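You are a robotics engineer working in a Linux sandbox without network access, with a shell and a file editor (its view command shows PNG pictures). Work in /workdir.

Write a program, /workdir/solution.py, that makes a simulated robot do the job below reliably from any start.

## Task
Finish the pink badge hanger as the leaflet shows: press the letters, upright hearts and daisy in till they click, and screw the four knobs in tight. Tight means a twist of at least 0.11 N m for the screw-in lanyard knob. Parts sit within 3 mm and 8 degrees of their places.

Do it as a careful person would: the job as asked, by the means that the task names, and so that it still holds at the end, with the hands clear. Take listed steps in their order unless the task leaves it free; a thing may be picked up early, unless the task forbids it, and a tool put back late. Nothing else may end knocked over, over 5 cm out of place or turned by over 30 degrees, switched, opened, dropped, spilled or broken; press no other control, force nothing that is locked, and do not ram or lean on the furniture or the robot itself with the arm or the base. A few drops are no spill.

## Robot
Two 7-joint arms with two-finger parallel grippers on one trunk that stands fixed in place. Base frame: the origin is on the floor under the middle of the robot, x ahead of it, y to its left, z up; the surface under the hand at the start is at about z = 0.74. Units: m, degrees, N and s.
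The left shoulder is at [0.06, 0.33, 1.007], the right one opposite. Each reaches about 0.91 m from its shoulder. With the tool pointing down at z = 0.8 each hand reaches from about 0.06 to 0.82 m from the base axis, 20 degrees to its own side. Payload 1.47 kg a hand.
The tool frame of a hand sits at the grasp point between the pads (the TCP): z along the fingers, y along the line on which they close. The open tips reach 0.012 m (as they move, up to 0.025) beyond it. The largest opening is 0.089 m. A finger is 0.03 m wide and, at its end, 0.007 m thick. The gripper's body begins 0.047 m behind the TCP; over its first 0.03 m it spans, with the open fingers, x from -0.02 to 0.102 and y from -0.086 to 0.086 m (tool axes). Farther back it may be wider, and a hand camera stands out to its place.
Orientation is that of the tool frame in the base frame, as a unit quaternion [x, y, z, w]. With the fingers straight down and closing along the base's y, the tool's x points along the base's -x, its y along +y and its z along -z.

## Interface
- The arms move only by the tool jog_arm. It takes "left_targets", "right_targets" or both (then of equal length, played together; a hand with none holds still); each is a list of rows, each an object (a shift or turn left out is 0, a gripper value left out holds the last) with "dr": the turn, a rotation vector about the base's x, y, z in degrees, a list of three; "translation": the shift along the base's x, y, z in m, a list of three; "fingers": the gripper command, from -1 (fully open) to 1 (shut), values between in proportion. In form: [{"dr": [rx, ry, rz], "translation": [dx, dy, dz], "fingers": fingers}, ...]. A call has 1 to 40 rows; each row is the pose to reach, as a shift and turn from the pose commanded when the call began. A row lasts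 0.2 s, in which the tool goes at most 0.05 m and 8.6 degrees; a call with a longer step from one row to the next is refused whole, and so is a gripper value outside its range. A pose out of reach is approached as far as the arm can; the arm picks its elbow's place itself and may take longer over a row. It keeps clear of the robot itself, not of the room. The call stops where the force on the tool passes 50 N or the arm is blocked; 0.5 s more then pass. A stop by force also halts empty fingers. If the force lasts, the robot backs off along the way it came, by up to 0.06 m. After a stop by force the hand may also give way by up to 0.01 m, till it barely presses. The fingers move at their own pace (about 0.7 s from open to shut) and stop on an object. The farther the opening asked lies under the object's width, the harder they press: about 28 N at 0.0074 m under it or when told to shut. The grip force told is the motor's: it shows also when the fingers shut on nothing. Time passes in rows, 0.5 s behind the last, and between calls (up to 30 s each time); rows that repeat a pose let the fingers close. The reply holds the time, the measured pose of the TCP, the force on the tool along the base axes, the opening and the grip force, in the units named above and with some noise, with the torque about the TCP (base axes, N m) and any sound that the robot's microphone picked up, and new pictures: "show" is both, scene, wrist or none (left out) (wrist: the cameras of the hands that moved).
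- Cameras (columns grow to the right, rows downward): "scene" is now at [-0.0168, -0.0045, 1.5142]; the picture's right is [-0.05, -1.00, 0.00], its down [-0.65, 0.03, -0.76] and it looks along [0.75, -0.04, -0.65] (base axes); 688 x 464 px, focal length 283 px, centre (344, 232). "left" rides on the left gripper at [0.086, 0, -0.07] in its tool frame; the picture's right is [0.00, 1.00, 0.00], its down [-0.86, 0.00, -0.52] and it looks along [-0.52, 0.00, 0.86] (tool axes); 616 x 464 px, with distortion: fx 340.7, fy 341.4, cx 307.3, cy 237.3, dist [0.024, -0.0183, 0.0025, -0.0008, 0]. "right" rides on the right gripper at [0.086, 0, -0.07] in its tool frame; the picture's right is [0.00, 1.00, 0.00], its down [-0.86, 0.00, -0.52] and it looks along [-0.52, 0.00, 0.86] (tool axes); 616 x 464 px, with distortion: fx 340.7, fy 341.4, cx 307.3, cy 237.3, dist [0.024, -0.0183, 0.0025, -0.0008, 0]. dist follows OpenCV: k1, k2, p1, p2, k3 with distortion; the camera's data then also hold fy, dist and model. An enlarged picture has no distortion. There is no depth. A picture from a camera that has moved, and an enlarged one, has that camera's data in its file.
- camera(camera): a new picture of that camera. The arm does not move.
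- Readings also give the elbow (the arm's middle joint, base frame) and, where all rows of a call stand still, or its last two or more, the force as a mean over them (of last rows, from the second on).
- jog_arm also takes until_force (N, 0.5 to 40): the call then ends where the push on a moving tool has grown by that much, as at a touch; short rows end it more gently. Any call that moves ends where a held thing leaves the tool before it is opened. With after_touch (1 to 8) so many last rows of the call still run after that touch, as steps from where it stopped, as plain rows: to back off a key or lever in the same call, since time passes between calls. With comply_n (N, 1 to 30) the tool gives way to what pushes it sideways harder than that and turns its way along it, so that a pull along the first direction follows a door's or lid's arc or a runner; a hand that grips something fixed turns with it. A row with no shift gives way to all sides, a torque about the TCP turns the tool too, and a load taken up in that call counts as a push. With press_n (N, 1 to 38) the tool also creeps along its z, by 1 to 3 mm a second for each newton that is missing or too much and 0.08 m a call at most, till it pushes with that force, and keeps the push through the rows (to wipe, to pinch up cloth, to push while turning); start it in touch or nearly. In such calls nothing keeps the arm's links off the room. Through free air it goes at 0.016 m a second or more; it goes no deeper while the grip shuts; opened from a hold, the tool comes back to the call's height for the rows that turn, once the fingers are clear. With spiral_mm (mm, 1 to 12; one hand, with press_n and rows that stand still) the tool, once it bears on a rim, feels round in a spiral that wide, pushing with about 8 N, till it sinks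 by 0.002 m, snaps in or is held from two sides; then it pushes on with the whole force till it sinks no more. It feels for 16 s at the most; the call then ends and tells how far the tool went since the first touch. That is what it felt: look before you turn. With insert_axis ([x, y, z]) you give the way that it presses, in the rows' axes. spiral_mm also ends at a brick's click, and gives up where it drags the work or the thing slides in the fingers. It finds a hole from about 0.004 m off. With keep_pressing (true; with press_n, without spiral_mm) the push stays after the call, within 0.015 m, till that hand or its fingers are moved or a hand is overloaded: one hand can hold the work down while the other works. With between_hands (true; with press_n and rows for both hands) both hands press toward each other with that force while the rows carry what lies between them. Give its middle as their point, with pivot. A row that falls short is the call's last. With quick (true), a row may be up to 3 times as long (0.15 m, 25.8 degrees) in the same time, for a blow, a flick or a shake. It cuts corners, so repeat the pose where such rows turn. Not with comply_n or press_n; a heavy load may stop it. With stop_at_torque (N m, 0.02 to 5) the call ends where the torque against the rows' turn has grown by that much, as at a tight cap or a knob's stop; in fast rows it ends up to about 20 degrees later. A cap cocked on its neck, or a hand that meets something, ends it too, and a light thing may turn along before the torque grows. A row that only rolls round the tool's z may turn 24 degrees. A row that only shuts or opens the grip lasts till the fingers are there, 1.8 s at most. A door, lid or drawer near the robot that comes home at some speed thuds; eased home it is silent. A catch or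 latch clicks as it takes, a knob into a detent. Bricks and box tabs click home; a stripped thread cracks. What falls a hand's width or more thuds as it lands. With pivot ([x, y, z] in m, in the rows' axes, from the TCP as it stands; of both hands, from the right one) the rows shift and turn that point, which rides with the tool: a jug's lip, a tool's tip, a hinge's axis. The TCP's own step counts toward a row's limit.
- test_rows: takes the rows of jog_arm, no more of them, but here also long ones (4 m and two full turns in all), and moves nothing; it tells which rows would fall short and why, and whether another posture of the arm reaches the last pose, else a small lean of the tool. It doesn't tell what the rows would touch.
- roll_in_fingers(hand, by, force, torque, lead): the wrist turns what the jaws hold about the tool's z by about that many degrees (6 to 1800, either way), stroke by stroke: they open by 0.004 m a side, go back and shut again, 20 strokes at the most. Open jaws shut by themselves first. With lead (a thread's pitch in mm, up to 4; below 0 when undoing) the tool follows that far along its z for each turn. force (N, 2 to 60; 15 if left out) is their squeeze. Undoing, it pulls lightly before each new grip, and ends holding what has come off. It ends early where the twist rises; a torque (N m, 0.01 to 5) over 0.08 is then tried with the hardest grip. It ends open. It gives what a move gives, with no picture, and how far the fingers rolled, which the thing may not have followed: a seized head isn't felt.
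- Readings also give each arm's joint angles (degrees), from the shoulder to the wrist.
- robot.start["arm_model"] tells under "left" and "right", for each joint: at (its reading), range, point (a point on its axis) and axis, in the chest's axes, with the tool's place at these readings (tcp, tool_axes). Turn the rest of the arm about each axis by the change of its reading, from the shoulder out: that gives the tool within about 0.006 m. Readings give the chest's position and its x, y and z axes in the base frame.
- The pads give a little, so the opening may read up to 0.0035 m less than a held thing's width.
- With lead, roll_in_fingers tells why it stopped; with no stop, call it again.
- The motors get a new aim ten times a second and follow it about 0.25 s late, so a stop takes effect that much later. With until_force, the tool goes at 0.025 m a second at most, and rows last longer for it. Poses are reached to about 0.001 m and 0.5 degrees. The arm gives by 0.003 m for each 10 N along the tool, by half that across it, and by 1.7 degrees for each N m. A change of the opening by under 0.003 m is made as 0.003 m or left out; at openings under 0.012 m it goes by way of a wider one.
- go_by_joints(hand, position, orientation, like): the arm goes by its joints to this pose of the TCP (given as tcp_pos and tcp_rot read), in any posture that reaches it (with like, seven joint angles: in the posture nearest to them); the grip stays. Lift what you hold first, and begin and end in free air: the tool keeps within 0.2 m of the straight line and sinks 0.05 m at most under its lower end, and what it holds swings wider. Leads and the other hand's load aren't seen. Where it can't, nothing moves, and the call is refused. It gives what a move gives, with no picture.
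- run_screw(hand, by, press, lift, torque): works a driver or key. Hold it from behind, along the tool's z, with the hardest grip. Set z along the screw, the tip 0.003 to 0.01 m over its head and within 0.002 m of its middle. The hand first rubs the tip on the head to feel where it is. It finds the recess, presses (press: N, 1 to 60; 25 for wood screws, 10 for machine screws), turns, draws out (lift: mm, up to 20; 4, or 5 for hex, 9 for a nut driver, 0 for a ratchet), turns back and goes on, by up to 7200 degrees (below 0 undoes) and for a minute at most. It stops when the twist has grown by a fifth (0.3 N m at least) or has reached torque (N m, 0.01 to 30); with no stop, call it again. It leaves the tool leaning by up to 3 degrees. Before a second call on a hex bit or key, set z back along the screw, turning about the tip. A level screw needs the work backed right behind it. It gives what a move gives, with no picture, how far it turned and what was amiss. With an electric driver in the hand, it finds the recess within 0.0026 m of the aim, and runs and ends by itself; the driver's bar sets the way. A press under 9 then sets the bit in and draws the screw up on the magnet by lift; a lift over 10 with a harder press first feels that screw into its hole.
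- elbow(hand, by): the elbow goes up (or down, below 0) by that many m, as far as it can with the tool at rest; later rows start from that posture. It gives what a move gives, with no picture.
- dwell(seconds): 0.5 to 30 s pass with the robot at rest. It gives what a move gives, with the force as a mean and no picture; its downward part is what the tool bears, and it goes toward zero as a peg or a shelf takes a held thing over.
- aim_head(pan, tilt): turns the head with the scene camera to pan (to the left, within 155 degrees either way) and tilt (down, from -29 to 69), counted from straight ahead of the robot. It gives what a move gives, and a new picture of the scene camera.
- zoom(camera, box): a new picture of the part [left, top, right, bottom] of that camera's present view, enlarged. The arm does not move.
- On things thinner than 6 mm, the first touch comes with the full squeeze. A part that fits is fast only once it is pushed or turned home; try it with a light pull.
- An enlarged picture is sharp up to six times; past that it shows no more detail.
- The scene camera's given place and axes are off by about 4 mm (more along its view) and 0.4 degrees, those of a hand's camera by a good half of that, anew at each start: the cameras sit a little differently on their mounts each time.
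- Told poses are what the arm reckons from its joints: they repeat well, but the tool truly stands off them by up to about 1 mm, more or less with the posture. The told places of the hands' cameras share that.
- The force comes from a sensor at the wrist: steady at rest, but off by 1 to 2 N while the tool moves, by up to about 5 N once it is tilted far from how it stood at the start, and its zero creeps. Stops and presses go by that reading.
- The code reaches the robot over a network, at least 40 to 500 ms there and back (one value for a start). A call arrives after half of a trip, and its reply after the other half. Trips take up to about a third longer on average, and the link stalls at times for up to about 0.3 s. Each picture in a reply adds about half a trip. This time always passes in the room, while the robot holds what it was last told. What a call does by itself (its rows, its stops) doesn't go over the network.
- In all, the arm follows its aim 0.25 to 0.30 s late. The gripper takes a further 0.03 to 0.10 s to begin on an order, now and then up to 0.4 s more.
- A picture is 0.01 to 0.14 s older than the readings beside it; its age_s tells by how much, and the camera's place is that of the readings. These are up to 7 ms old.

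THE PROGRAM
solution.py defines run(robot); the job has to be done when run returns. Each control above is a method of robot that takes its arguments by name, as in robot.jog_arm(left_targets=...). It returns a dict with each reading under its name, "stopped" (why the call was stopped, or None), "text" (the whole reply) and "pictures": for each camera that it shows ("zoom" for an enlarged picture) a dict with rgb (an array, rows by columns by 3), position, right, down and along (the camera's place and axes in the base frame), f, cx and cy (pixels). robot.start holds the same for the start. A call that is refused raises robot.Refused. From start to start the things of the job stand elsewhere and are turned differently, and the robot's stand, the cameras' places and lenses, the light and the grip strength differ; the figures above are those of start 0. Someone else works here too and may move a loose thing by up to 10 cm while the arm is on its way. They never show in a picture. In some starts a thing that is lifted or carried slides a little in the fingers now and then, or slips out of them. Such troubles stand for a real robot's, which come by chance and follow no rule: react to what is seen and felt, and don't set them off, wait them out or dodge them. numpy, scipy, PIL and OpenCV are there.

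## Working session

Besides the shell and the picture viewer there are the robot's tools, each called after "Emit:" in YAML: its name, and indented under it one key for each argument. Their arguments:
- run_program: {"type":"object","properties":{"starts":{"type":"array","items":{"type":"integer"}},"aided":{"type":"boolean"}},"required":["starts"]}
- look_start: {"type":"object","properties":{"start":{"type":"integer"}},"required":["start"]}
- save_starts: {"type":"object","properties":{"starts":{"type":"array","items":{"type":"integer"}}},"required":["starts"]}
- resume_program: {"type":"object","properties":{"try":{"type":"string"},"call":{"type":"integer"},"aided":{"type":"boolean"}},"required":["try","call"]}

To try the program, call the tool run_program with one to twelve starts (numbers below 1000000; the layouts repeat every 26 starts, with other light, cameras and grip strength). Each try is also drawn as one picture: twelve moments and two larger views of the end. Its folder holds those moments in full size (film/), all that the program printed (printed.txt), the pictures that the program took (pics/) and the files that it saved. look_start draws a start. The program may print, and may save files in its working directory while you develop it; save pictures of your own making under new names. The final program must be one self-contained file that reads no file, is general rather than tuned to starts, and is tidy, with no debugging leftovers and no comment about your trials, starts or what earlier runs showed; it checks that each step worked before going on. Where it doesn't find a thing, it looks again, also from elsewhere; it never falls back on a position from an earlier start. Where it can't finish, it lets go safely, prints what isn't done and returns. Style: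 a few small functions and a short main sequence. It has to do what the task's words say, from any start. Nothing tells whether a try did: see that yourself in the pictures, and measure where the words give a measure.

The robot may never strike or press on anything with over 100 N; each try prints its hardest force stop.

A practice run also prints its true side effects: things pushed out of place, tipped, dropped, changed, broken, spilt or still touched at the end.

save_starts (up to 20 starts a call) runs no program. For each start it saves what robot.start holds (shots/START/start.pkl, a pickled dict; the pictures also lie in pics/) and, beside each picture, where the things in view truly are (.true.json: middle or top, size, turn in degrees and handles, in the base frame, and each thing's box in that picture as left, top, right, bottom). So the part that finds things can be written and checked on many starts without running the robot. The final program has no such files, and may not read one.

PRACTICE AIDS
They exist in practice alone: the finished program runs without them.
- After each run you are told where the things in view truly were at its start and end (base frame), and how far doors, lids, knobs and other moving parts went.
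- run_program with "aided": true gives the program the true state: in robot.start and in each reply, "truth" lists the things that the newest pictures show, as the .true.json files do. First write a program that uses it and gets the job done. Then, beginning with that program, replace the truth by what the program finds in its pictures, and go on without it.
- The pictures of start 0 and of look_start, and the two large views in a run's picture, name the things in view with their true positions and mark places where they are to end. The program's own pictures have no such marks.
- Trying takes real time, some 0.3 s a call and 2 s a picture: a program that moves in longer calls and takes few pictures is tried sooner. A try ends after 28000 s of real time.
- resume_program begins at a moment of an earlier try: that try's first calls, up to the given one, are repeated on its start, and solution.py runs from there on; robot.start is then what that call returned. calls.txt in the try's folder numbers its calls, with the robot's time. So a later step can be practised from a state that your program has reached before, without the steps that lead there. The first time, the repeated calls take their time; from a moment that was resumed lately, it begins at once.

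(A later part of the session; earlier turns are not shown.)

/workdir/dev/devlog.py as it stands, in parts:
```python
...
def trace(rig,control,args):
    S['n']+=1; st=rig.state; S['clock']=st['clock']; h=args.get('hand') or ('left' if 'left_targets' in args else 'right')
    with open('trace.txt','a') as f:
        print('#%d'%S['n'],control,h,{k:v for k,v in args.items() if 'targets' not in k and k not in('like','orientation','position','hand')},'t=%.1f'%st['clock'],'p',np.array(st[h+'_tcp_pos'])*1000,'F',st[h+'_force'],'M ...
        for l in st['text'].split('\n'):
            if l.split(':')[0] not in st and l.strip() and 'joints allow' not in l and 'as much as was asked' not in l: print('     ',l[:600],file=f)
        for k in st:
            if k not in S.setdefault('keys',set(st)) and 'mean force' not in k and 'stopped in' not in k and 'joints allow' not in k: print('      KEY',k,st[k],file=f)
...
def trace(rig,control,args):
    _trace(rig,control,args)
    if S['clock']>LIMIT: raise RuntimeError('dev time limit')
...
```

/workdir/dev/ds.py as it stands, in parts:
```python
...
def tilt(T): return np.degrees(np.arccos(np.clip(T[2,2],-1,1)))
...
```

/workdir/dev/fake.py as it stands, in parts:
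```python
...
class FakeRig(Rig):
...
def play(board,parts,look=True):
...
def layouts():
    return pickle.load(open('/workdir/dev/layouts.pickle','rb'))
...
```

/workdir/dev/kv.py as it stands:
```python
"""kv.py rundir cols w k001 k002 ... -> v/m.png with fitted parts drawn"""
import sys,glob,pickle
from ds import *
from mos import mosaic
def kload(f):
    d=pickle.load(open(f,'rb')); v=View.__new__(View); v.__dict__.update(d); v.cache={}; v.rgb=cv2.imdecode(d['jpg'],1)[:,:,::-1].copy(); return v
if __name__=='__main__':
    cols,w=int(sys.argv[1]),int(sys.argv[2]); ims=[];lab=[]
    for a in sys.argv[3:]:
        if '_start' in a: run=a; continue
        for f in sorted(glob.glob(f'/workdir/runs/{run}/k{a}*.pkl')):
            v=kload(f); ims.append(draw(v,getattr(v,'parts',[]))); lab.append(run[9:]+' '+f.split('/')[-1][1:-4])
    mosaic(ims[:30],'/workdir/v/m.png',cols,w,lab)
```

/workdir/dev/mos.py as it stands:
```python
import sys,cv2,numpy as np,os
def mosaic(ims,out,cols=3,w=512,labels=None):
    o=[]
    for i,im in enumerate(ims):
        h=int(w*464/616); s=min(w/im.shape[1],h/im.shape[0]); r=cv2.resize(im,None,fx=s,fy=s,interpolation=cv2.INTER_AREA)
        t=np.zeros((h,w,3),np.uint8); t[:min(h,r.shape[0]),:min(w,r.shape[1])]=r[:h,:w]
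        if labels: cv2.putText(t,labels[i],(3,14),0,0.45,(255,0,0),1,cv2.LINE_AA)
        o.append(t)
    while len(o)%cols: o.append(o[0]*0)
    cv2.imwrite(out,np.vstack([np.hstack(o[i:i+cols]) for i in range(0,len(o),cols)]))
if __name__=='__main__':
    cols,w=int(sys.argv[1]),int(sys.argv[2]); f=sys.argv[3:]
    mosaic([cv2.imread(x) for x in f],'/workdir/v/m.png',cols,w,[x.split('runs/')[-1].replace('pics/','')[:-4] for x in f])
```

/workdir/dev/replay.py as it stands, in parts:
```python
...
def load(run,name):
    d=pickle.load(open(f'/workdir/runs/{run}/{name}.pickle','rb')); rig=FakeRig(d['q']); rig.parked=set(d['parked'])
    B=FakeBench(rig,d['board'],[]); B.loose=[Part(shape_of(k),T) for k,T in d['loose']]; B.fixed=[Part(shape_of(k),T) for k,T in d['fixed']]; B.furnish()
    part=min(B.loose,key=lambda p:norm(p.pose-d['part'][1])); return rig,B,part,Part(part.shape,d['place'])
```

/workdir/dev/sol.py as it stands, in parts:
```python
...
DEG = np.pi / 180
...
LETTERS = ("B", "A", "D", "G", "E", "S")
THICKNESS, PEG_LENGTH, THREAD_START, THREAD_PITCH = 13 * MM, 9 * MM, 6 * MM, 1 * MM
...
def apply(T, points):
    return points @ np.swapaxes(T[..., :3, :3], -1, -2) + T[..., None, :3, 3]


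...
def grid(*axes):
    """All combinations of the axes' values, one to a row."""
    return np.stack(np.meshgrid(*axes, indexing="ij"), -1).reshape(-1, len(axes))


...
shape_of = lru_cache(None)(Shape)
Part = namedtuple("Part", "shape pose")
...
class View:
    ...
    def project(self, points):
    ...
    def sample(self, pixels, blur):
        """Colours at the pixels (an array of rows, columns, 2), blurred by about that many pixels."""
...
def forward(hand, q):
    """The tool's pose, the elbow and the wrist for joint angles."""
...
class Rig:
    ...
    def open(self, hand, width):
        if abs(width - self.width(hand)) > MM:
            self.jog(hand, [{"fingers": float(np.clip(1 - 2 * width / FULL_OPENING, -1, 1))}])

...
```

View /workdir/runs/018_start111/film.png

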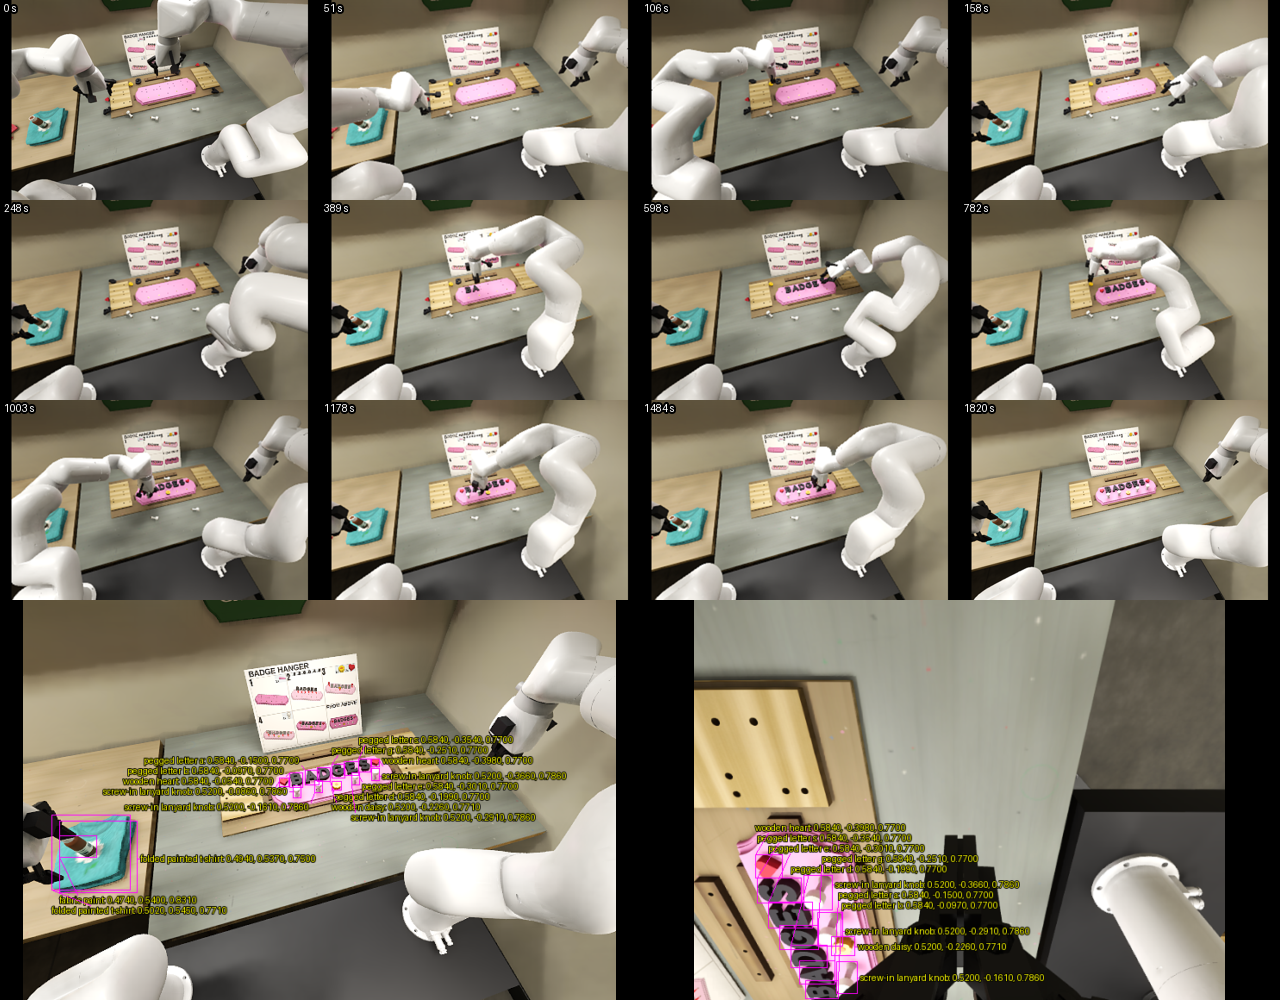

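```bash
cd /workdir/dev; cat > prs.py <<'E'
import re,glob,sys,numpy as np,collections
out=collections.defaultdict(list)
for f in sorted(glob.glob('../runs/0%s_*/trace.txt'%sys.argv[1])):
    L=[l for l in open(f) if l[0]=='#']; k=0
    def P(l): 
        m=re.search(r' p \[(.*?)\] F \[(.*?)\] M \[(.*?)\] w (\S+)',l); return np.array(m[1].split(),float),np.array(m[2].split(','),float),float(m[4])*1000
    for a,b,c in zip(L,L[1:],L[2:]):
        if "'press_n': 24" in b:
            (p0,F0,w0),(p1,F1,w1),(p2,F2,w2)=P(a),P(b),P(c)
            out[round(w0/4)*4].append((round(w1-w0,1),*(p1-p0).round(1),*F1,f[8:20],b[:5]))
for k,v in sorted(out.items()):
    A=np.array([x[:7] for x in v],float); print(k,len(v),'dw pct',np.percentile(A[:,0],[0,5,50,95,100]).round(1),'side move',np.percentile(np.hypot(A[:,1],A[:,2]),[50,95,100]).round(1),'dz',np.percentile(A[:,3],[0,50,100]),'Fside',np.percentile(np.hypot(A[:,4],A[:,5]),[50,95,100]).round(1),'Fz',np.percentile(A[:,6],[0,5,50,100]))
    for x in sorted(v,key=lambda x:-np.hypot(x[1],x[2]))[:3]: print('     ',*x)
E
python prs.py '1[5-8]'
```

```text
0 139 dw pct [0. 0. 0. 0. 0.] side move [0.4 1.  1.6] dz [-1.7 -1.4 -1. ] Fside [1.6 2.8 3.6] Fz [21.4 22.  23.5 25.8]
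      0.0 1.6 -0.4 -1.6 -1.8 1.5 25.2 016_start63/ #502 
      0.0 1.3 -0.8 -1.3 -0.2 -1.1 21.7 017_start101 #644 
      0.0 1.5 -0.2 -1.4 -2.0 1.1 23.9 015_start40/ #427 
16 190 dw pct [-8.4 -6.   0.4  1.6  6.5] side move [0.7 1.9 2.9] dz [-2.9 -1.6 -0.9] Fside [1.5 3.1 5.2] Fz [19.7 22.2 23.6 26.5]
      0.5 2.8 -0.8 -1.5 -0.5 0.2 22.9 015_start51/ #166 
      1.8 2.7 0.8 -2.3 -1.2 -1.5 24.1 015_start40/ #194 
      0.3 2.2 -1.2 -1.9 -0.7 1.1 23.3 015_start58/ #134 
32 96 dw pct [-8.1 -3.7 -2.5  0.1  5.4] side move [1.9 2.8 3.4] dz [-2.6 -1.3 -0.8] Fside [1.4 2.9 3.6] Fz [ 0.8   22.875 24.2   27.5  ]
      -8.1 3.4 0.3 -1.0 0.8 0.2 23.3 017_start81/ #265 
      -1.1 3.1 0.2 -1.5 -2.2 0.5 25.0 017_start89/ #293 
      -1.5 3.0 -0.8 -1.9 -0.9 2.3 23.7 015_start40/ #222 
```

```bash
cd /workdir/dev; cat > t.py <<'E'
from kv import *
import re
ims=[];lab=[]
for run in ('018_start112','018_start127','018_start107','018_start128'):
    L=open(f'/workdir/runs/{run}/log.txt').read().split('\n')
    ks=[l.split()[-1] for l in L if 'found S' in l][:1]
    for k in ks:
        v=kload(glob.glob(f'/workdir/runs/{run}/{k}*')[0]); kind,T=v.parts[0]
        g=np.linspace(-.032,.032,321); P=apply(T,grid(-g,-g,[THICKNESS])).reshape(321,321,3)
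        im=v.sample(v.project(P),0.1); im=np.uint8(np.clip(255*(im/255)**0.6,0,255))
        a=im.mean(2); ims+= [im, np.uint8(np.dstack([a,a[::-1,::-1],a[::-1,::-1]]))]; lab+=[run[4:]+k,'tilt %d'%tilt(T)]
mosaic(ims,'/workdir/v/m.png',4,330,lab)
E
python t.py
```

```text
(no output)
```

View /workdir/v/m.png

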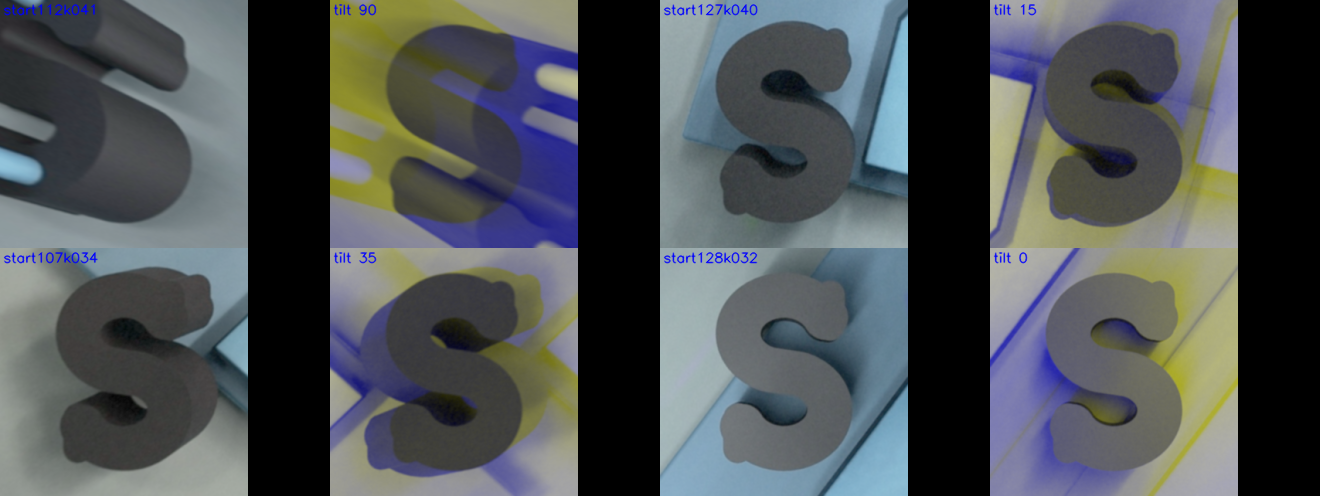

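```bash
cd /workdir/dev; cat > edge.py <<'E'
from fake import *
R=[]
_call=FakeRig.call
def call(s,control,**a):
    if control=='go_by_joints' and len(s.load[a['hand']]):
        h=a['hand']; T=forward(h,np.linspace(s.q[h],np.array(a['like'])*DEG,40))[0]; P=T[:,:3,3]
        R.append((P[:,0].min(),P[:,0].max(),P[:,2].max(),(P[:,1]-s.room.board[1,3]).max(),np.linalg.norm(np.diff(P,axis=0),axis=1).sum(),np.linalg.norm(P[0]-P[-1]),np.degrees(np.arccos(-T[:,2,2].max()))))
    return _call(s,control,**a)
FakeRig.call=call
L=layouts()
for s in map(int,sys.argv[1:]):
    board,parts=L[s]; play(board,[Part(shape_of(k),T) for k,T in parts],look=False)
R=np.array(R); np.set_printoptions(precision=3,suppress=True); print(len(R)); print('xmin xmax zmax ymax len chord lean'); print(np.percentile(R,[0,2,10,50,90,98,100],axis=0))
E
python edge.py 0 1 2 3 4 > /tmp/e1.txt & python edge.py 5 7 9 11 23 > /tmp/e2.txt; wait; cat /tmp/e1.txt /tmp/e2.txt; grep -h -B12 "held thing left" ../runs/01[5-8]*/trace.txt | grep -E "held thing left" | cut -c1-130
```

```text
82
xmin xmax zmax ymax len chord lean
[[ 0.331  0.359  0.872 -0.166  0.041  0.005  0.345]
 [ 0.337  0.437  0.875 -0.161  0.079  0.076  0.553]
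 [ 0.347  0.534  0.879 -0.1    0.169  0.146 10.   ]
 [ 0.461  0.658  0.895  0.113  0.312  0.276 30.   ]
 [ 0.585  0.764  0.962  0.301  0.543  0.462 60.031]
 [ 0.601  0.787  1.104  0.407  0.783  0.667 66.923]
 [ 0.609  0.789  1.137  0.419  0.89   0.713 72.878]]
75
xmin xmax zmax ymax len chord lean
[[ 0.328  0.358  0.874 -0.194  0.081  0.013  0.176]
 [ 0.335  0.464  0.874 -0.177  0.121  0.116  0.552]
 [ 0.351  0.537  0.876 -0.086  0.164  0.147  3.368]
 [ 0.485  0.622  0.886  0.154  0.307  0.263 40.   ]
 [ 0.585  0.743  0.95   0.373  0.525  0.466 60.   ]
 [ 0.604  0.761  1.121  0.426  0.862  0.649 70.   ]
 [ 0.608  0.785  1.271  0.443  1.081  0.708 70.   ]]
#151 jog_arm left {'press_n': 1, 'comply_n': 2} t=271.7 p [578.  117.7 806.2] F [-0.1, 0.2, 0.4] M [-0.02, 0.05, 0.0] w 0.0172 sto
#234 jog_arm left {'press_n': 1, 'comply_n': 2} t=437.4 p [581.8 -49.6 805.7] F [0.1, 0.3, 0.4] M [0.04, 0.0, 0.02] w 0.034 stop s
#289 jog_arm right {'press_n': 1, 'comply_n': 2} t=547.7 p [ 587.2 -152.3  806.5] F [-0.6, 0.3, -1.1] M [-0.02, -0.08, -0.02] w 0.
#161 jog_arm right {'until_force': 10} t=344.1 p [ 749.9 -555.4  804.1] F [0.3, -0.4, -0.7] M [0.01, 0.03, -0.02] w 0.0 stop stopp
#252 jog_arm right {'press_n': 1, 'comply_n': 2} t=539.3 p [ 583.6 -252.7  806.7] F [-0.4, -0.3, 0.7] M [0.1, -0.03, 0.0] w 0.0327
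#304 jog_arm right {'press_n': 1, 'comply_n': 2} t=652.4 p [ 587.3 -353.7  806.6] F [-0.8, 0.1, 0.6] M [-0.01, -0.12, -0.02] w 0.0
#694 jog_arm left {'until_force': 10} t=1473.6 p [333.4   2.7 806.1] F [0.0, 0.4, -0.7] M [-0.06, 0.01, -0.01] w 0.0 stop stopped 
#195 jog_arm right {'press_n': 1, 'comply_n': 2} t=484.9 p [585.8 -35.2 806.7] F [-0.2, 0.1, 0.0] M [-0.03, 0.0, 0.01] w 0.0168 st
#223 jog_arm left {'press_n': 1, 'comply_n': 2} t=550.0 p [ 584.7 -102.7  806.9] F [0.3, 0.0, 0.4] M [0.0, 0.05, 0.0] w 0.0333 sto
#316 jog_arm right {'press_n': 1, 'comply_n': 2} t=783.2 p [ 584.5 -203.8  806.4] F [0.0, -0.5, -0.1] M [0.08, -0.02, 0.01] w 0.03
#221 jog_arm right {'press_n': 1, 'comply_n': 2} t=464.7 p [ 584.9 -249.3  807.3] F [0.4, 0.5, 0.1] M [-0.08, 0.07, 0.0] w 0.0329 
#275 jog_arm right {'press_n': 1, 'comply_n': 2} t=578.5 p [ 584.1 -353.6  807. ] F [0.4, 0.4, 0.1] M [-0.03, 0.07, 0.0] w 0.0332 
#370 jog_arm right {} t=765.6 p [331.9  -2.8 866.4] F [-0.1, 0.4, 0.7] M [-0.07, 0.03, -0.01] w 0.0 stop stopped in row 4 (right h
#175 go_by_joints right {} t=332.9 p [352.5  -0.1 877.5] F [-0.1, 0.8, 1.6] M [-0.13, 0.01, 0.0] w 0.0 stop stopped (right hand): 
      KEY stopped (right hand) the held thing left the tool; the commanded pose is now the measured one
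#443 jog_arm right {'press_n': 1, 'comply_n': 2} t=865.5 p [ 583.7 -250.6  806.7] F [-0.8, -0.1, 1.7] M [0.01, -0.12, -0.01] w 0.0
#496 jog_arm right {'press_n': 1, 'comply_n': 2} t=973.5 p [ 584.9 -352.3  806.9] F [-1.0, -0.2, 1.6] M [0.03, -0.16, 0.01] w 0.03
#770 go_by_joints right {} t=1974.4 p [ 459.9 -130.7  871.8] F [0.6, -3.3, 2.9] M [0.07, -0.03, -0.06] w 0.0 stop stopped (right h
      KEY stopped (right hand) the held thing left the tool; the commanded pose is now the measured one
#226 jog_arm left {'press_n': 1, 'comply_n': 2} t=430.8 p [584.9 -51.5 806.4] F [-0.9, 0.4, 0.8] M [-0.08, -0.04, 0.0] w 0.0331 st
#280 jog_arm right {'press_n': 1, 'comply_n': 2} t=540.8 p [ 583.  -152.7  806.3] F [-0.2, -0.2, 0.5] M [0.0, -0.03, 0.0] w 0.034 
#197 jog_arm right {'press_n': 1, 'comply_n': 2} t=452.2 p [574.7 -49.4 806.9] F [-1.6, 0.6, 0.3] M [-0.11, -0.25, 0.01] w 0.0151 
#250 jog_arm right {'press_n': 1, 'comply_n': 2} t=566.3 p [ 584.  -149.6  806.3] F [-1.9, 0.8, 0.3] M [-0.14, -0.32, -0.01] w 0.0
#146 jog_arm left {'press_n': 1, 'comply_n': 2} t=289.6 p [581.9  65.8 806.9] F [0.4, -0.4, 0.5] M [0.16, 0.06, -0.01] w 0.0166 st
#230 jog_arm left {'press_n': 1, 'comply_n': 2} t=465.0 p [ 583.3 -102.2  806.6] F [0.1, -0.2, 0.2] M [0.05, 0.0, -0.01] w 0.0337 
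#285 jog_arm right {'press_n': 1, 'comply_n': 2} t=582.9 p [ 585.4 -204.2  806.4] F [-0.8, 0.3, 0.0] M [-0.03, -0.12, 0.0] w 0.033
#219 jog_arm left {'press_n': 1, 'comply_n': 2} t=456.5 p [ 586.1 -151.4  806.5] F [0.4, 0.7, -0.4] M [-0.1, 0.07, 0.0] w 0.0336 s
#299 jog_arm right {'press_n': 1, 'comply_n': 2} t=623.2 p [ 584.  -253.1  806.3] F [-0.2, 0.1, 1.2] M [-0.06, -0.04, -0.01] w 0.0
#517 jog_arm left {'until_force': 5} t=1564.0 p [340.7   8.6 811.2] F [1.0, 0.2, -0.4] M [-0.04, 0.14, -0.01] w 0.0115 stop stoppe
#545 go_by_joints right {} t=1621.7 p [ 408.8 -149.   876.8] F [-1.9, 0.6, 1.0] M [-0.16, -0.23, -0.18] w 0.0 stop stopped (right 
      KEY stopped (right hand) the held thing left the tool; the commanded pose is now the measured one
#221 jog_arm right {'press_n': 1, 'comply_n': 2} t=445.5 p [ 585.2 -250.5  806.3] F [0.0, 0.1, 0.4] M [-0.02, -0.01, 0.01] w 0.032
#276 jog_arm right {'press_n': 1, 'comply_n': 2} t=556.9 p [ 583.3 -352.4  806.3] F [-0.1, 0.0, 0.4] M [0.01, -0.01, 0.01] w 0.033
#218 jog_arm right {'press_n': 1, 'comply_n': 2} t=445.3 p [ 585.2 -249.9  806.3] F [0.0, -0.2, 0.3] M [0.03, -0.01, 0.0] w 0.0335
#270 jog_arm right {'press_n': 1, 'comply_n': 2} t=557.6 p [ 584.2 -351.6  806.1] F [-0.6, -0.4, 1.3] M [0.04, 0.03, -0.02] w 0.03
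#281 jog_arm right {} t=579.3 p [755.1  39.4 876. ] F [0.1, -0.4, 0.6] M [0.01, 0.04, -0.01] w 0.0 stop stopped in row 3 (right ha
#230 jog_arm left {'press_n': 1, 'comply_n': 2} t=443.9 p [584.1 -51.4 806.2] F [0.1, 0.0, -0.2] M [-0.01, 0.0, 0.0] w 0.0329 stop
#286 jog_arm right {'press_n': 1, 'comply_n': 2} t=557.2 p [ 583.  -152.9  806.5] F [0.1, 0.0, 0.6] M [0.0, 0.03, 0.0] w 0.034 sto
#230 jog_arm right {'press_n': 1, 'comply_n': 2} t=466.9 p [ 585.  -150.8  806.5] F [0.3, -0.2, -0.3] M [0.03, 0.05, 0.01] w 0.033
#174 jog_arm right {'press_n': 1, 'comply_n': 2} t=324.9 p [576.1  50.3 806.4] F [-0.5, -0.6, 0.4] M [0.01, -0.03, 0.01] w 0.0151 
#229 jog_arm left {'press_n': 1, 'comply_n': 2} t=432.8 p [583.7 -51.6 806.3] F [0.1, 0.1, -0.4] M [0.01, 0.04, -0.01] w 0.034 sto
#284 jog_arm right {'press_n': 1, 'comply_n': 2} t=542.0 p [ 585.7 -152.7  806.4] F [-0.5, 0.0, -0.3] M [-0.02, -0.07, 0.02] w 0.0
#221 jog_arm left {'press_n': 1, 'comply_n': 2} t=433.0 p [582.3 -86.5 806.8] F [0.2, 0.4, 0.8] M [-0.04, 0.06, 0.0] w 0.0175 stop
#250 jog_arm right {'press_n': 1, 'comply_n': 2} t=488.3 p [ 584.8 -153.1  806.1] F [-0.6, -0.3, 0.1] M [0.02, -0.08, 0.01] w 0.03
#281 jog_arm right {'press_n': 1, 'comply_n': 2} t=551.0 p [ 581.5 -188.7  806.8] F [-0.4, -0.2, -0.3] M [0.0, -0.07, 0.01] w 0.01
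#307 jog_arm right {'press_n': 1, 'comply_n': 2} t=603.6 p [ 584.  -254.1  806.1] F [-0.7, -0.1, -0.1] M [0.02, -0.1, 0.01] w 0.03
#714 jog_arm right {'press_n': 1, 'comply_n': 2} t=1630.5 p [ 582.8 -203.3  805.7] F [0.5, -0.2, -0.1] M [0.03, 0.05, 0.02] w 0.03
#384 jog_arm left {'press_n': 1, 'comply_n': 2} t=869.3 p [583.1 -50.7 805.9] F [0.8, 0.2, 0.6] M [0.02, 0.12, 0.02] w 0.0339 stop
#465 jog_arm right {'press_n': 1, 'comply_n': 2} t=1050.5 p [ 584.9 -153.4  806.2] F [0.0, 0.5, -0.2] M [-0.07, -0.01, -0.02] w 0.
#226 jog_arm right {'press_n': 1, 'comply_n': 2} t=512.3 p [ 583.5 -251.9  805.6] F [-0.3, -0.6, 0.2] M [0.1, -0.05, 0.0] w 0.0327
#278 jog_arm right {'press_n': 1, 'comply_n': 2} t=632.6 p [ 585.6 -354.1  805.3] F [-0.1, -0.4, 0.3] M [0.07, -0.02, 0.01] w 0.03
#296 jog_arm right {'press_n': 1, 'comply_n': 2} t=579.1 p [ 582.7 -152.6  806.8] F [-0.2, -0.2, 0.4] M [0.05, -0.05, -0.01] w 0.0
#362 jog_arm right {'press_n': 1, 'comply_n': 2} t=729.3 p [ 582.4 -253.8  806.3] F [-0.6, -0.1, 0.7] M [0.02, -0.09, 0.0] w 0.033
#121 jog_arm left {'until_force': 10} t=237.0 p [610.2  76.6 821.7] F [-0.1, -0.1, -0.1] M [0.02, -0.02, 0.0] w 0.0221 stop stoppe
#268 jog_arm right {'press_n': 1, 'comply_n': 2} t=558.1 p [ 582.4 -251.   806. ] F [0.3, 0.0, -0.1] M [0.02, 0.02, -0.01] w 0.033
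#295 jog_arm right {'press_n': 1, 'comply_n': 2} t=619.2 p [ 579.3 -290.1  806.6] F [-0.6, 0.0, 1.0] M [0.01, 0.01, -0.01] w 0.016
#321 jog_arm right {'press_n': 1, 'comply_n': 2} t=670.2 p [ 583.  -352.3  806.2] F [-0.7, -0.1, 0.9] M [0.03, -0.02, 0.0] w 0.032
#269 jog_arm right {'press_n': 1, 'comply_n': 2} t=620.4 p [ 583.1 -150.   807. ] F [0.2, 0.4, 0.1] M [-0.05, 0.04, 0.0] w 0.0339 
#321 jog_arm right {'press_n': 1, 'comply_n': 2} t=744.2 p [ 585.4 -252.1  807. ] F [-0.2, 0.0, -0.1] M [0.02, -0.02, -0.01] w 0.0
#333 jog_arm right {'press_n': 1, 'comply_n': 2} t=682.7 p [ 582.5 -251.9  806.1] F [0.2, 0.2, 0.0] M [-0.02, 0.03, 0.0] w 0.0335 
#147 jog_arm left {'press_n': 1, 'comply_n': 2} t=272.1 p [582.1  65.9 806.6] F [0.1, -0.3, 0.5] M [0.05, -0.01, 0.0] w 0.0172 sto
#230 jog_arm left {'press_n': 1, 'comply_n': 2} t=441.2 p [ 585.4 -100.6  805.9] F [-0.2, -0.7, 0.6] M [0.13, -0.04, 0.01] w 0.032
#285 jog_arm right {'press_n': 1, 'comply_n': 2} t=553.4 p [ 582.5 -204.6  806.6] F [-0.4, -0.7, 0.2] M [0.1, -0.01, -0.01] w 0.03
#216 jog_arm right {'press_n': 1, 'comply_n': 2} t=541.2 p [ 585.  -249.8  806.9] F [0.0, -0.5, -0.3] M [0.11, 0.02, 0.01] w 0.032
#269 jog_arm right {'press_n': 1, 'comply_n': 2} t=676.5 p [ 583.7 -352.6  806.7] F [-0.3, -0.4, -0.1] M [0.08, -0.03, 0.02] w 0.0
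#239 jog_arm right {'press_n': 1, 'comply_n': 2} t=466.9 p [ 583.7 -151.8  806.3] F [-0.2, -0.4, 1.2] M [0.01, 0.04, 0.01] w 0.033
#300 jog_arm right {'press_n': 1, 'comply_n': 2} t=589.1 p [ 581.2 -254.9  806.5] F [0.2, -0.2, 0.2] M [0.01, 0.04, 0.01] w 0.0336
#528 jog_arm right {'press_n': 1, 'comply_n': 2} t=1356.9 p [ 582.3 -186.4  806.4] F [-0.2, 1.0, 0.2] M [-0.14, 0.03, -0.01] w 0.0
#557 jog_arm right {'press_n': 1, 'comply_n': 2} t=1436.9 p [ 586.3 -252.7  805.9] F [0.5, 0.8, -0.7] M [-0.13, 0.06, -0.02] w 0.0
#613 jog_arm right {'press_n': 1, 'comply_n': 2} t=1559.4 p [ 586.2 -354.4  806.1] F [0.2, 0.7, -0.5] M [-0.12, 0.02, -0.01] w 0.0
#236 jog_arm left {'press_n': 1, 'comply_n': 2} t=539.2 p [585.1 -52.8 807. ] F [0.2, 0.2, -0.4] M [-0.04, 0.01, 0.0] w 0.0333 sto
#297 jog_arm right {'press_n': 1, 'comply_n': 2} t=681.5 p [ 582.8 -151.5  806.2] F [-0.1, 0.2, 0.2] M [-0.03, -0.02, -0.02] w 0.0
#143 jog_arm right {'press_n': 1, 'comply_n': 2} t=319.9 p [584.1  16.2 806.9] F [0.0, -0.2, 1.6] M [0.03, 0.15, -0.02] w 0.0173 s
#257 jog_arm right {'press_n': 1, 'comply_n': 2} t=579.8 p [ 582.3 -149.9  806.5] F [0.0, 0.0, 1.2] M [0.01, 0.0, 0.0] w 0.0336 st
#317 jog_arm right {'press_n': 1, 'comply_n': 2} t=715.2 p [ 582.8 -251.5  806.6] F [-0.2, 0.2, 1.5] M [0.0, -0.02, 0.0] w 0.0326 
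#326 jog_arm right {'press_n': 1, 'comply_n': 2} t=665.8 p [ 582.7 -205.   806.6] F [-0.8, 0.5, 0.1] M [-0.08, -0.12, 0.0] w 0.033
#476 go_by_joints left {} t=1015.5 p [615.8  23.5 877.5] F [0.6, 2.9, -2.8] M [-0.18, 0.09, -0.05] w 0.0 stop stopped (left hand):
      KEY stopped (left hand) the held thing left the tool; the commanded pose is now the measured one
#403 jog_arm left {'press_n': 1, 'comply_n': 2} t=988.0 p [586.1 -50.5 806.4] F [-0.6, -0.5, 0.4] M [0.05, -0.04, -0.01] w 0.034 s
#253 jog_arm right {'press_n': 1, 'comply_n': 2} t=467.6 p [ 584.6 -251.9  805.5] F [0.2, -0.3, 0.3] M [0.07, 0.05, -0.01] w 0.033
#346 jog_arm right {'press_n': 1, 'comply_n': 2} t=660.3 p [ 585.8 -353.7  806. ] F [0.2, -0.3, 0.0] M [0.04, 0.04, -0.02] w 0.032
#183 jog_arm right {'press_n': 1, 'comply_n': 2} t=413.6 p [ 576.9 -148.4  805.9] F [-1.1, -0.5, 2.2] M [0.04, 0.02, 0.0] w 0.0149
#239 jog_arm right {'press_n': 1, 'comply_n': 2} t=542.3 p [ 585.9 -251.4  806.1] F [-0.3, -0.1, -0.5] M [0.01, -0.05, 0.0] w 0.03
#297 jog_arm right {'press_n': 1, 'comply_n': 2} t=692.3 p [ 583.9 -352.8  806. ] F [-0.6, 0.0, 0.3] M [0.04, -0.01, -0.01] w 0.03
#232 jog_arm right {'press_n': 1, 'comply_n': 2} t=491.0 p [ 585.5 -151.8  806.2] F [0.1, 0.7, -0.2] M [-0.09, 0.03, 0.01] w 0.032
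#294 jog_arm right {'press_n': 1, 'comply_n': 2} t=629.9 p [ 585.7 -252.6  806. ] F [0.0, 0.8, -0.2] M [-0.12, 0.02, 0.02] w 0.034
#467 jog_arm left {} t=1074.9 p [460.8 246.  875.5] F [0.4, 0.0, 0.8] M [0.01, 0.03, 0.0] w 0.0 stop stopped in row 3 (left hand):
#243 jog_arm left {'press_n': 1, 'comply_n': 2} t=584.8 p [582.3 -99.9 806.4] F [0.3, -0.1, 0.5] M [0.03, 0.03, 0.0] w 0.034 stop 
#327 jog_arm right {'press_n': 1, 'comply_n': 2} t=805.7 p [ 585.3 -204.   806.1] F [0.5, 0.4, 1.7] M [-0.06, 0.13, -0.01] w 0.032
#137 jog_arm left {'until_force': 10} t=307.7 p [720.1 198.7 812.6] F [0.0, 0.4, -0.7] M [-0.03, 0.0, 0.0] w 0.0128 stop stopped i
#264 jog_arm left {'press_n': 1, 'comply_n': 2} t=617.1 p [585.3 -52.3 805.4] F [-0.1, 0.4, 0.0] M [-0.06, -0.01, 0.01] w 0.0335 s
#323 jog_arm right {'press_n': 1, 'comply_n': 2} t=757.6 p [ 584.2 -153.   806.2] F [0.0, 0.6, 0.1] M [-0.1, 0.0, 0.01] w 0.0332 s
#362 jog_arm left {} t=864.6 p [352.8 -14.  902.3] F [0.2, 0.4, -0.8] M [-0.02, -0.01, -0.02] w 0.0 stop stopped in row 2 (left ha
#512 go_by_joints left {} t=1287.6 p [692.6 150.4 867.9] F [0.4, -0.4, 1.4] M [0.06, 0.13, 0.02] w 0.0 stop stopped (left hand): t
      KEY stopped (left hand) the held thing left the tool; the commanded pose is now the measured one
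#223 jog_arm right {'press_n': 1, 'comply_n': 2} t=517.5 p [ 584.9 -252.6  806.8] F [-1.0, 0.4, 0.4] M [-0.04, -0.1, 0.0] w 0.0331
#280 jog_arm right {'press_n': 1, 'comply_n': 2} t=646.7 p [ 586.  -355.   806.9] F [-0.9, 0.7, -0.1] M [-0.09, -0.13, -0.01] w 0.
#541 jog_arm right {'until_force': 10} t=1560.5 p [ 733.  -110.2  800.3] F [-1.1, 0.6, 0.1] M [-0.08, -0.15, -0.04] w 0.0 stop sto
#375 jog_arm right {'press_n': 1, 'comply_n': 2} t=829.0 p [ 584.  -154.   806.1] F [-0.1, -0.4, -0.1] M [0.07, -0.02, 0.01] w 0.0
#264 jog_arm right {'press_n': 1, 'comply_n': 2} t=533.8 p [ 582.9 -102.4  806.6] F [-0.1, -0.7, 0.6] M [0.11, 0.0, 0.0] w 0.0328 
#326 jog_arm right {'press_n': 1, 'comply_n': 2} t=656.3 p [ 582.5 -200.8  806.5] F [0.0, -1.0, 0.2] M [0.14, 0.01, 0.0] w 0.0333 
#259 jog_arm left {'press_n': 1, 'comply_n': 2} t=556.0 p [584.7 -51.5 806.3] F [0.2, 0.0, 0.7] M [0.04, 0.05, 0.02] w 0.0328 stop
#347 jog_arm right {'press_n': 1, 'comply_n': 2} t=741.2 p [ 584.  -154.1  806.5] F [0.2, -0.8, -0.1] M [0.12, 0.04, -0.01] w 0.03
#582 jog_arm right {} t=1575.9 p [ 659.1 -258.1  877.9] F [0.6, -1.6, -0.4] M [0.18, 0.06, 0.12] w 0.0 stop stopped in row 3 (righ
#210 jog_arm right {'press_n': 1, 'comply_n': 2} t=465.5 p [581.1 -87.1 806.5] F [-0.1, -0.3, -0.2] M [0.04, -0.01, 0.02] w 0.0173
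#243 jog_arm right {'press_n': 1, 'comply_n': 2} t=551.6 p [ 585.2 -149.1  806. ] F [-0.3, -0.1, 0.0] M [-0.01, -0.03, 0.01] w 0.0
#328 jog_arm right {'press_n': 1, 'comply_n': 2} t=749.7 p [ 582.  -253.2  806.1] F [-0.1, -0.1, -0.4] M [-0.01, 0.0, 0.02] w 0.03
#534 jog_arm right {} t=1496.4 p [ 737.8 -314.7  871.3] F [0.4, 0.2, 0.1] M [0.01, 0.04, -0.09] w 0.0 stop stopped in row 3 (right
#623 go_by_joints left {} t=1841.5 p [680.3  -1.  885.9] F [-1.1, 1.1, 0.1] M [-0.17, -0.14, -0.05] w 0.0 stop stopped (left hand)
      KEY stopped (left hand) the held thing left the tool; the commanded pose is now the measured one
#318 jog_arm right {'press_n': 1, 'comply_n': 2} t=623.4 p [ 584.2 -354.5  805.7] F [-0.7, -0.9, 0.3] M [0.12, -0.09, -0.01] w 0.0
#300 jog_arm right {'press_n': 1, 'comply_n': 2} t=657.6 p [ 582.8 -151.9  806.1] F [0.0, 0.3, 0.1] M [-0.03, 0.01, 0.0] w 0.0336 
#365 jog_arm right {'press_n': 1, 'comply_n': 2} t=813.8 p [ 580.5 -251.4  806.4] F [0.2, -0.1, -0.3] M [0.02, 0.03, -0.02] w 0.03
#313 jog_arm right {'press_n': 1, 'comply_n': 2} t=703.9 p [ 582.3 -200.8  806.2] F [0.1, 0.1, 0.4] M [-0.06, 0.01, 0.02] w 0.0332
#370 jog_arm right {'press_n': 1, 'comply_n': 2} t=831.2 p [ 582.5 -302.5  806.2] F [-0.5, 0.5, 0.8] M [-0.08, -0.06, 0.0] w 0.033
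#170 jog_arm right {'press_n': 1, 'comply_n': 2} t=322.8 p [575.7  -3.1 807. ] F [0.1, -0.1, -0.1] M [-0.01, -0.01, 0.0] w 0.0156 
#226 jog_arm right {'press_n': 1, 'comply_n': 2} t=431.4 p [ 584.6 -101.5  806.5] F [0.2, 0.0, 0.2] M [0.01, 0.06, 0.0] w 0.0333 s
#283 jog_arm right {'press_n': 1, 'comply_n': 2} t=540.4 p [ 587.1 -203.   806.7] F [0.1, -0.5, -0.3] M [0.07, 0.02, 0.0] w 0.0333
#248 jog_arm left {'press_n': 1, 'comply_n': 2} t=616.5 p [583.8 -51.9 806.5] F [0.5, -0.1, -0.2] M [0.02, 0.08, 0.01] w 0.0329 st
#306 jog_arm right {'press_n': 1, 'comply_n': 2} t=748.6 p [ 583.9 -152.2  806.5] F [0.0, -0.3, 0.2] M [0.04, 0.03, -0.01] w 0.033
#256 jog_arm right {'press_n': 1, 'comply_n': 2} t=571.5 p [ 584.6 -152.1  806.7] F [-0.5, 0.0, 0.5] M [-0.02, -0.06, 0.01] w 0.03
#324 jog_arm right {'press_n': 1, 'comply_n': 2} t=720.2 p [ 585.9 -253.7  806.6] F [-0.3, -0.2, 0.3] M [0.03, -0.05, 0.02] w 0.03
#368 go_by_joints right {} t=829.9 p [ 748.  -379.1  870.1] F [-0.6, 2.3, -0.4] M [-0.27, -0.12, -0.12] w 0.0 stop stopped (right 
      KEY stopped (right hand) the held thing left the tool; the commanded pose is now the measured one
#282 jog_arm right {'press_n': 1, 'comply_n': 2} t=577.7 p [ 585.1 -249.6  806.6] F [0.4, -0.3, -0.4] M [0.06, 0.07, -0.01] w 0.03
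#338 jog_arm right {'press_n': 1, 'comply_n': 2} t=685.8 p [ 587.  -352.   806.6] F [0.4, -0.2, -0.6] M [0.05, 0.06, 0.01] w 0.034
#350 jog_arm left {'until_force': 10} t=709.5 p [ 736.  -104.9  794.4] F [-1.4, -0.8, 0.2] M [0.1, -0.13, 0.15] w 0.0 stop stopped
#235 jog_arm left {'press_n': 1, 'comply_n': 2} t=546.6 p [582.  -49.6 806.8] F [-0.1, 0.2, 0.1] M [-0.02, 0.0, 0.01] w 0.0335 sto
#294 jog_arm right {'press_n': 1, 'comply_n': 2} t=683.1 p [ 584.9 -153.8  806.6] F [0.2, 0.7, -0.3] M [-0.1, 0.03, 0.0] w 0.0333 
```

```bash
cd /workdir/dev; cat > t.py <<'E'
from ds import *
im=np.full((420,1500,3),255,np.uint8)
for i,k in enumerate(LETTERS):
    S=shape_of(k); px=lambda p:np.int32(np.c_[125+250*i-p[:,1]*4000,210-p[:,0]*4000]*16)
    cv2.fillPoly(im,[px(r) for r in S.rings],(90,90,90),8,4)
    for p in px(S.pegs): cv2.circle(im,tuple(map(int,p)),160,(0,200,255),-1,8,4)
    for a,b,c in ((.015,.007,(0,0,255)),(.007,.015,(255,100,0))):
        cv2.polylines(im,[px(np.array([[a,b],[a,-b],[-a,-b],[-a,b]]))],True,c,1,8,4)
cv2.imwrite('/workdir/v/m.png',im[80:340])
E
python t.py
```

```text
(no output)
```

View /workdir/v/m.png

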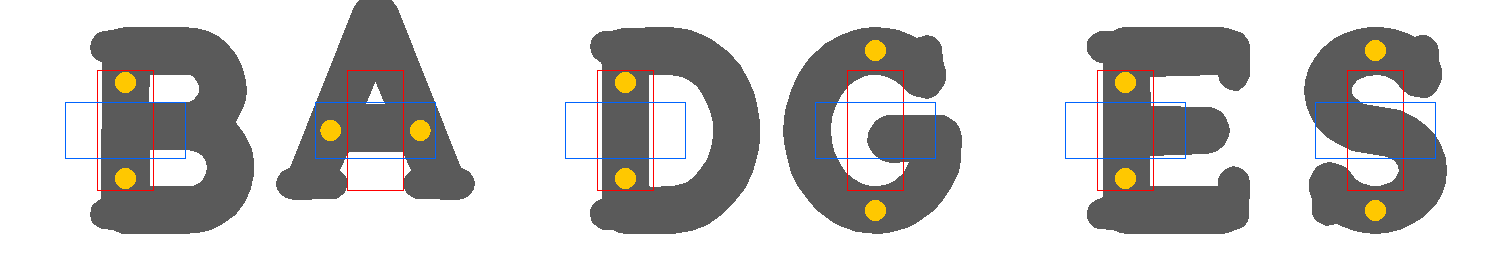

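```bash
cd /workdir; awk -F'[][ ]' '$2>=340 && $2<=520' runs/018_start127/log.txt | grep -v "holes shown\|best stop\|inspect" | cut -c1-150; grep -E "^#(349|35[0-2]|44[89]|45[01]) " runs/018_start127/trace.txt | cut -c1-220; for s in 104 112 119; do grep -B1 PUSHED runs/018_start$s/log.txt | grep -v "^--" | cut -c1-120 | paste - - | sed 's/merit.*share//' | cut -c1-170; done
```

```text
[346 703s]   see heart left share 0.92 moved [0.28 0.21 0.01] [ 0.19  0.1  -0.16] k088
[349 708s]   shut 0.00 [-1.8, 1.3, 6.2] off [-4.74 -0.09  3.91]
[352 712s] TROUBLE the heart didn't come up
[360 723s]   found heart merit 66.01 rival 53.97 share 0.99 [ 741.38 -121.59  761.62] tilt 89.97 k090
[363 727s]   found heart merit 78.21 rival 51.49 share 0.95 [ 741.34 -121.57  761.71] tilt 89.99 k091
[363 727s] MOVE heart right to table pick z [ 0.18 -0.06 -0.98] put z [-0.15 -0.09 -0.98] w 22.00
[370 754s]   see heart right share 0.97 moved [ 1.87 -0.59  1.18] [ 0.18  1.35 -0.35] k092
[373 759s]   shut 22.00 [0.4, -0.3, -0.6] off [-0.51  0.18 -0.  ]
[374 762s]   held 0.83 shift [-0.61 -0.09 -0.6 ] turn [0.12 2.4  0.26] k093
[388 788s]   found heart merit 73.53 rival 54.16 share 0.98 [351.14   0.08 753.44] tilt 89.99 k095
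[391 794s]   found heart merit 88.19 rival 57.94 share 0.96 [351.66   0.35 753.63] tilt 89.86 k096
[391 794s] MOVE heart right to table pick z [-0.08  0.15 -0.99] put z [-0.32  0.57 -0.76] w 29.60
[396 815s]   see heart right share 0.97 moved [-0.88 -0.29  0.37] [ 0.07 -0.02 -0.07] k097
[399 821s]   shut 29.60 [-0.3, -0.5, -0.4] off [-0.4   0.22  0.11]
[400 824s]   held 0.86 shift [-0.16 -0.49 -0.69] turn [ 2.09  0.52 -0.93] k098
[414 849s]   found heart merit 65.66 rival 59.47 share 0.96 [352.95  -0.94 753.7 ] tilt 39.53 k100
[417 853s]   found heart merit 53.50 rival 49.86 share 0.94 [352.93  -0.94 753.98] tilt 39.87 k101
[421 862s]   found heart merit 59.93 rival 49.74 share 0.95 [352.87  -0.9  754.14] tilt 39.62 k102
[421 862s] MOVE heart right to place pick z [ 0.38 -0.4  -0.84] put z [ 0.12 -0.12 -0.98] w 26.02
[426 875s]   see heart right share 0.88 moved [0.01 0.22 0.51] [-0.27  0.16 -0.14] k103
[429 880s]   shut 26.00 [-0.2, 0.0, -0.7] off [-0.27 -0.98  0.17]
[430 882s]   held 0.90 shift [ 0.48  2.15 -0.56] turn [ 1.4  -0.18 -1.27] k104
[436 894s]   held 0.87 shift [ 0.53 -2.01 -0.37] turn [ 0.3   0.06 -0.08] k105
[436 894s]   holes [0.41 0.02 0.27]
[438 898s]   touch [-0.17  0.06  7.26]
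[439 915s]   spiral [ 2.83 -0.54  0.56] None
[441 918s]   see heart right share 0.95 moved [-0.75  0.52  0.7 ] [ 1.2  -0.4  -3.24] k108
[441 918s]   seat? [ 1.74 -0.75  1.74] lean 0.22 twist -5.39
[441 918s] MOVE heart right to place pick z [-0.  0. -1.] put z [ 0. -0. -1.] w 26.20
[445 929s]   see heart right share 0.94 moved [ 0.11 -0.17  0.36] [-0.52 -0.03 -0.35] k109
[448 934s]   shut 26.40 [-2.6, 0.4, 0.6] off [-0.3   1.4   0.16]
[451 938s] TROUBLE the heart didn't come up
[457 946s]   found heart merit 68.53 rival 63.22 share 0.94 [599.27 -55.37 782.4 ] tilt 39.29 k111
[459 949s]   found heart merit 73.54 rival 58.84 share 0.96 [599.24 -55.32 782.18] tilt 39.48 k112
[459 949s]   seat? [ 9.64 -1.98  7.53] lean 39.48 twist -8.95
[459 949s] MOVE heart left to place pick z [-0.2  -0.43 -0.88] put z [ 0.46 -0.45 -0.77] w 26.02
[465 965s]   see heart left share 0.92 moved [-1.82  0.55  0.36] [ 0.42 -0.56 -0.31] k113
[468 970s]   shut 25.60 [-1.2, -0.5, 1.3] off [-0.51 -0.58  1.1 ]
[469 972s]   held 0.82 shift [-0.2   0.31  0.28] turn [ 0.07 -0.48  0.16] k114
[476 985s]   held 0.76 shift [ 0.33 -0.01 -0.48] turn [-0.08 -0.17  0.25] k115
[476 985s]   holes [-1.14 -0.26 -0.31]
[478 990s]   touch [-0.33 -0.18  1.46]
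[480 993s]   see heart left share 0.93 moved [-0.07  0.46 -0.06] [-0.32  0.01 -0.16] k118
[480 993s]   seat? [-1.53  0.06  1.07] lean 0.18 twist -0.30
[487 1007s]   fingertips at [ 0.15  0.   -0.57] left
[488 1010s]   pressed 24 [-2.0, 0.9, 23.0] snap
[490 1014s] === DONE heart
[490 1014s] MOVE heart right to place pick z [-0.63 -0.06 -0.78] put z [-0. -0. -1.] w 29.32
[497 1028s]   see heart right share 0.71 moved [ 0.28 -0.47  0.23] [-0.04  1.08 -0.18] k119
[500 1034s]   shut 28.80 [0.2, -0.4, 0.3] off [0.46 0.27 0.13]
[501 1036s]   held 0.91 shift [-0.21  0.35  0.45] turn [ 0.06 -0.02  0.28] k120
[507 1046s]   held 0.89 shift [ 0.18 -0.19  0.36] turn [-0.08  0.27  0.03] k121
[507 1046s]   holes [ 0.67 -0.93  0.35]
[509 1052s]   touch [0.04 0.07 0.97]
[511 1054s]   see heart right share 0.88 moved [ 0.58 -0.15  0.37] [-0.15 -0.03  0.02] k124
[511 1054s]   seat? [ 1.2  -0.97  1.68] lean 0.14 twist -0.08
[517 1065s]   fingertips at [-0.   -0.46  0.73] right
[518 1068s]   pressed 24 [0.0, -1.1, 22.1] snap
[520 1072s] === DONE heart
[520 1072s] MOVE daisy left to place pick z [ 0.02 -0.36 -0.93] put z [-0.24 -0.59 -0.77] w 30.25
#349 jog_arm left {} t=708.4 p [ 738.2 -103.5  791.2] F [-1.8, 1.3, 6.2] M [0.05, -0.15, 0.17] w 0.0 stop None
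#350 jog_arm left {'until_force': 10} t=709.5 p [ 736.  -104.9  794.4] F [-1.4, -0.8, 0.2] M [0.1, -0.13, 0.15] w 0.0 stop stopped in row 3 (left hand): the held thing left the tool; the commanded pose is now the measure
#351 jog_arm left {} t=710.5 p [ 736.7 -104.9  796.9] F [-1.7, -0.5, 2.9] M [0.08, -0.14, 0.15] w 0.0076 stop None
#352 jog_arm left {} t=711.9 p [743.1 -96.7 816.4] F [-1.4, -0.9, 0.1] M [0.1, -0.13, 0.17] w 0.008 stop None
#448 jog_arm right {} t=933.8 p [586.2 -53.2 797.9] F [-2.6, 0.4, 0.6] M [0.02, 0.09, 0.0] w 0.0264 stop None
#449 jog_arm right {'until_force': 4} t=935.0 p [588.2 -54.1 805.5] F [-0.7, -1.2, 3.7] M [0.07, 0.02, 0.01] w 0.0264 stop stopped in row 3 (right hand): the force on the tool changed by as much as was asked; the command
#450 jog_arm right {} t=936.1 p [587.6 -53.9 802.4] F [-0.1, -0.5, -0.2] M [0.1, 0.0, 0.01] w 0.0332 stop None
#451 jog_arm right {} t=937.7 p [587.5 -54.  838.7] F [-0.3, -0.3, -0.2] M [0.06, -0.04, 0.0] w 0.0332 stop None
[125 285s]   found heart  0.95 [472.14 318.64 762.47] tilt 89.96 k044	[125 285s] PUSHED from [471.75 344.9  762.79]
[143 325s]   found E  0.89 [775.75 257.47 758.36] tilt 23.64 k047	[143 325s] PUSHED from [760.85 271.77 761.06]
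[161 361s]   found knob  0.86 [666.76 175.82 761.08] tilt 83.57 k050	[161 361s] PUSHED from [676.17 164.8  760.55]
[177 394s]   found daisy  0.91 [745.81  75.46 764.18] tilt 33.63 k053	[177 394s] PUSHED from [743.98  86.73 764.5 ]
[133 282s]   found B  0.84 [732.   297.92 752.29] tilt 16.52 k044	[133 282s] PUSHED from [740.88 286.5  755.5 ]
[150 322s]   found knob  0.82 [713.89  90.02 759.41] tilt 83.92 k047	[150 322s] PUSHED from [724.63  72.23 760.2 ]
[166 354s]   found daisy  0.86 [670.21  10.1  763.06] tilt 33.28 k050	[166 354s] PUSHED from [677.    37.94 764.13]
[185 393s]   found heart  0.91 [ 688.44 -294.02  758.03] tilt 89.74 k053	[185 393s] PUSHED from [ 709.03 -275.87  760.  ]
[126 278s]   found heart  0.96 [383.33 129.45 749.32] tilt 90.18 k044	[126 278s] PUSHED from [411.8  143.27 749.34]
[145 320s]   found daisy  0.87 [692.08  47.02 762.95] tilt 33.26 k047	[145 320s] PUSHED from [713.74  68.78 763.87]
[161 354s]   found G  0.86 [402.31 -10.63 755.17] tilt 23.16 k050	[161 354s] PUSHED from [431.88   5.46 760.62]
[175 384s]   found knob  0.10 [426.39 -91.98 757.64] tilt 1.67 k052	[175 384s] PUSHED from [437.57 -73.01 757.26]
```

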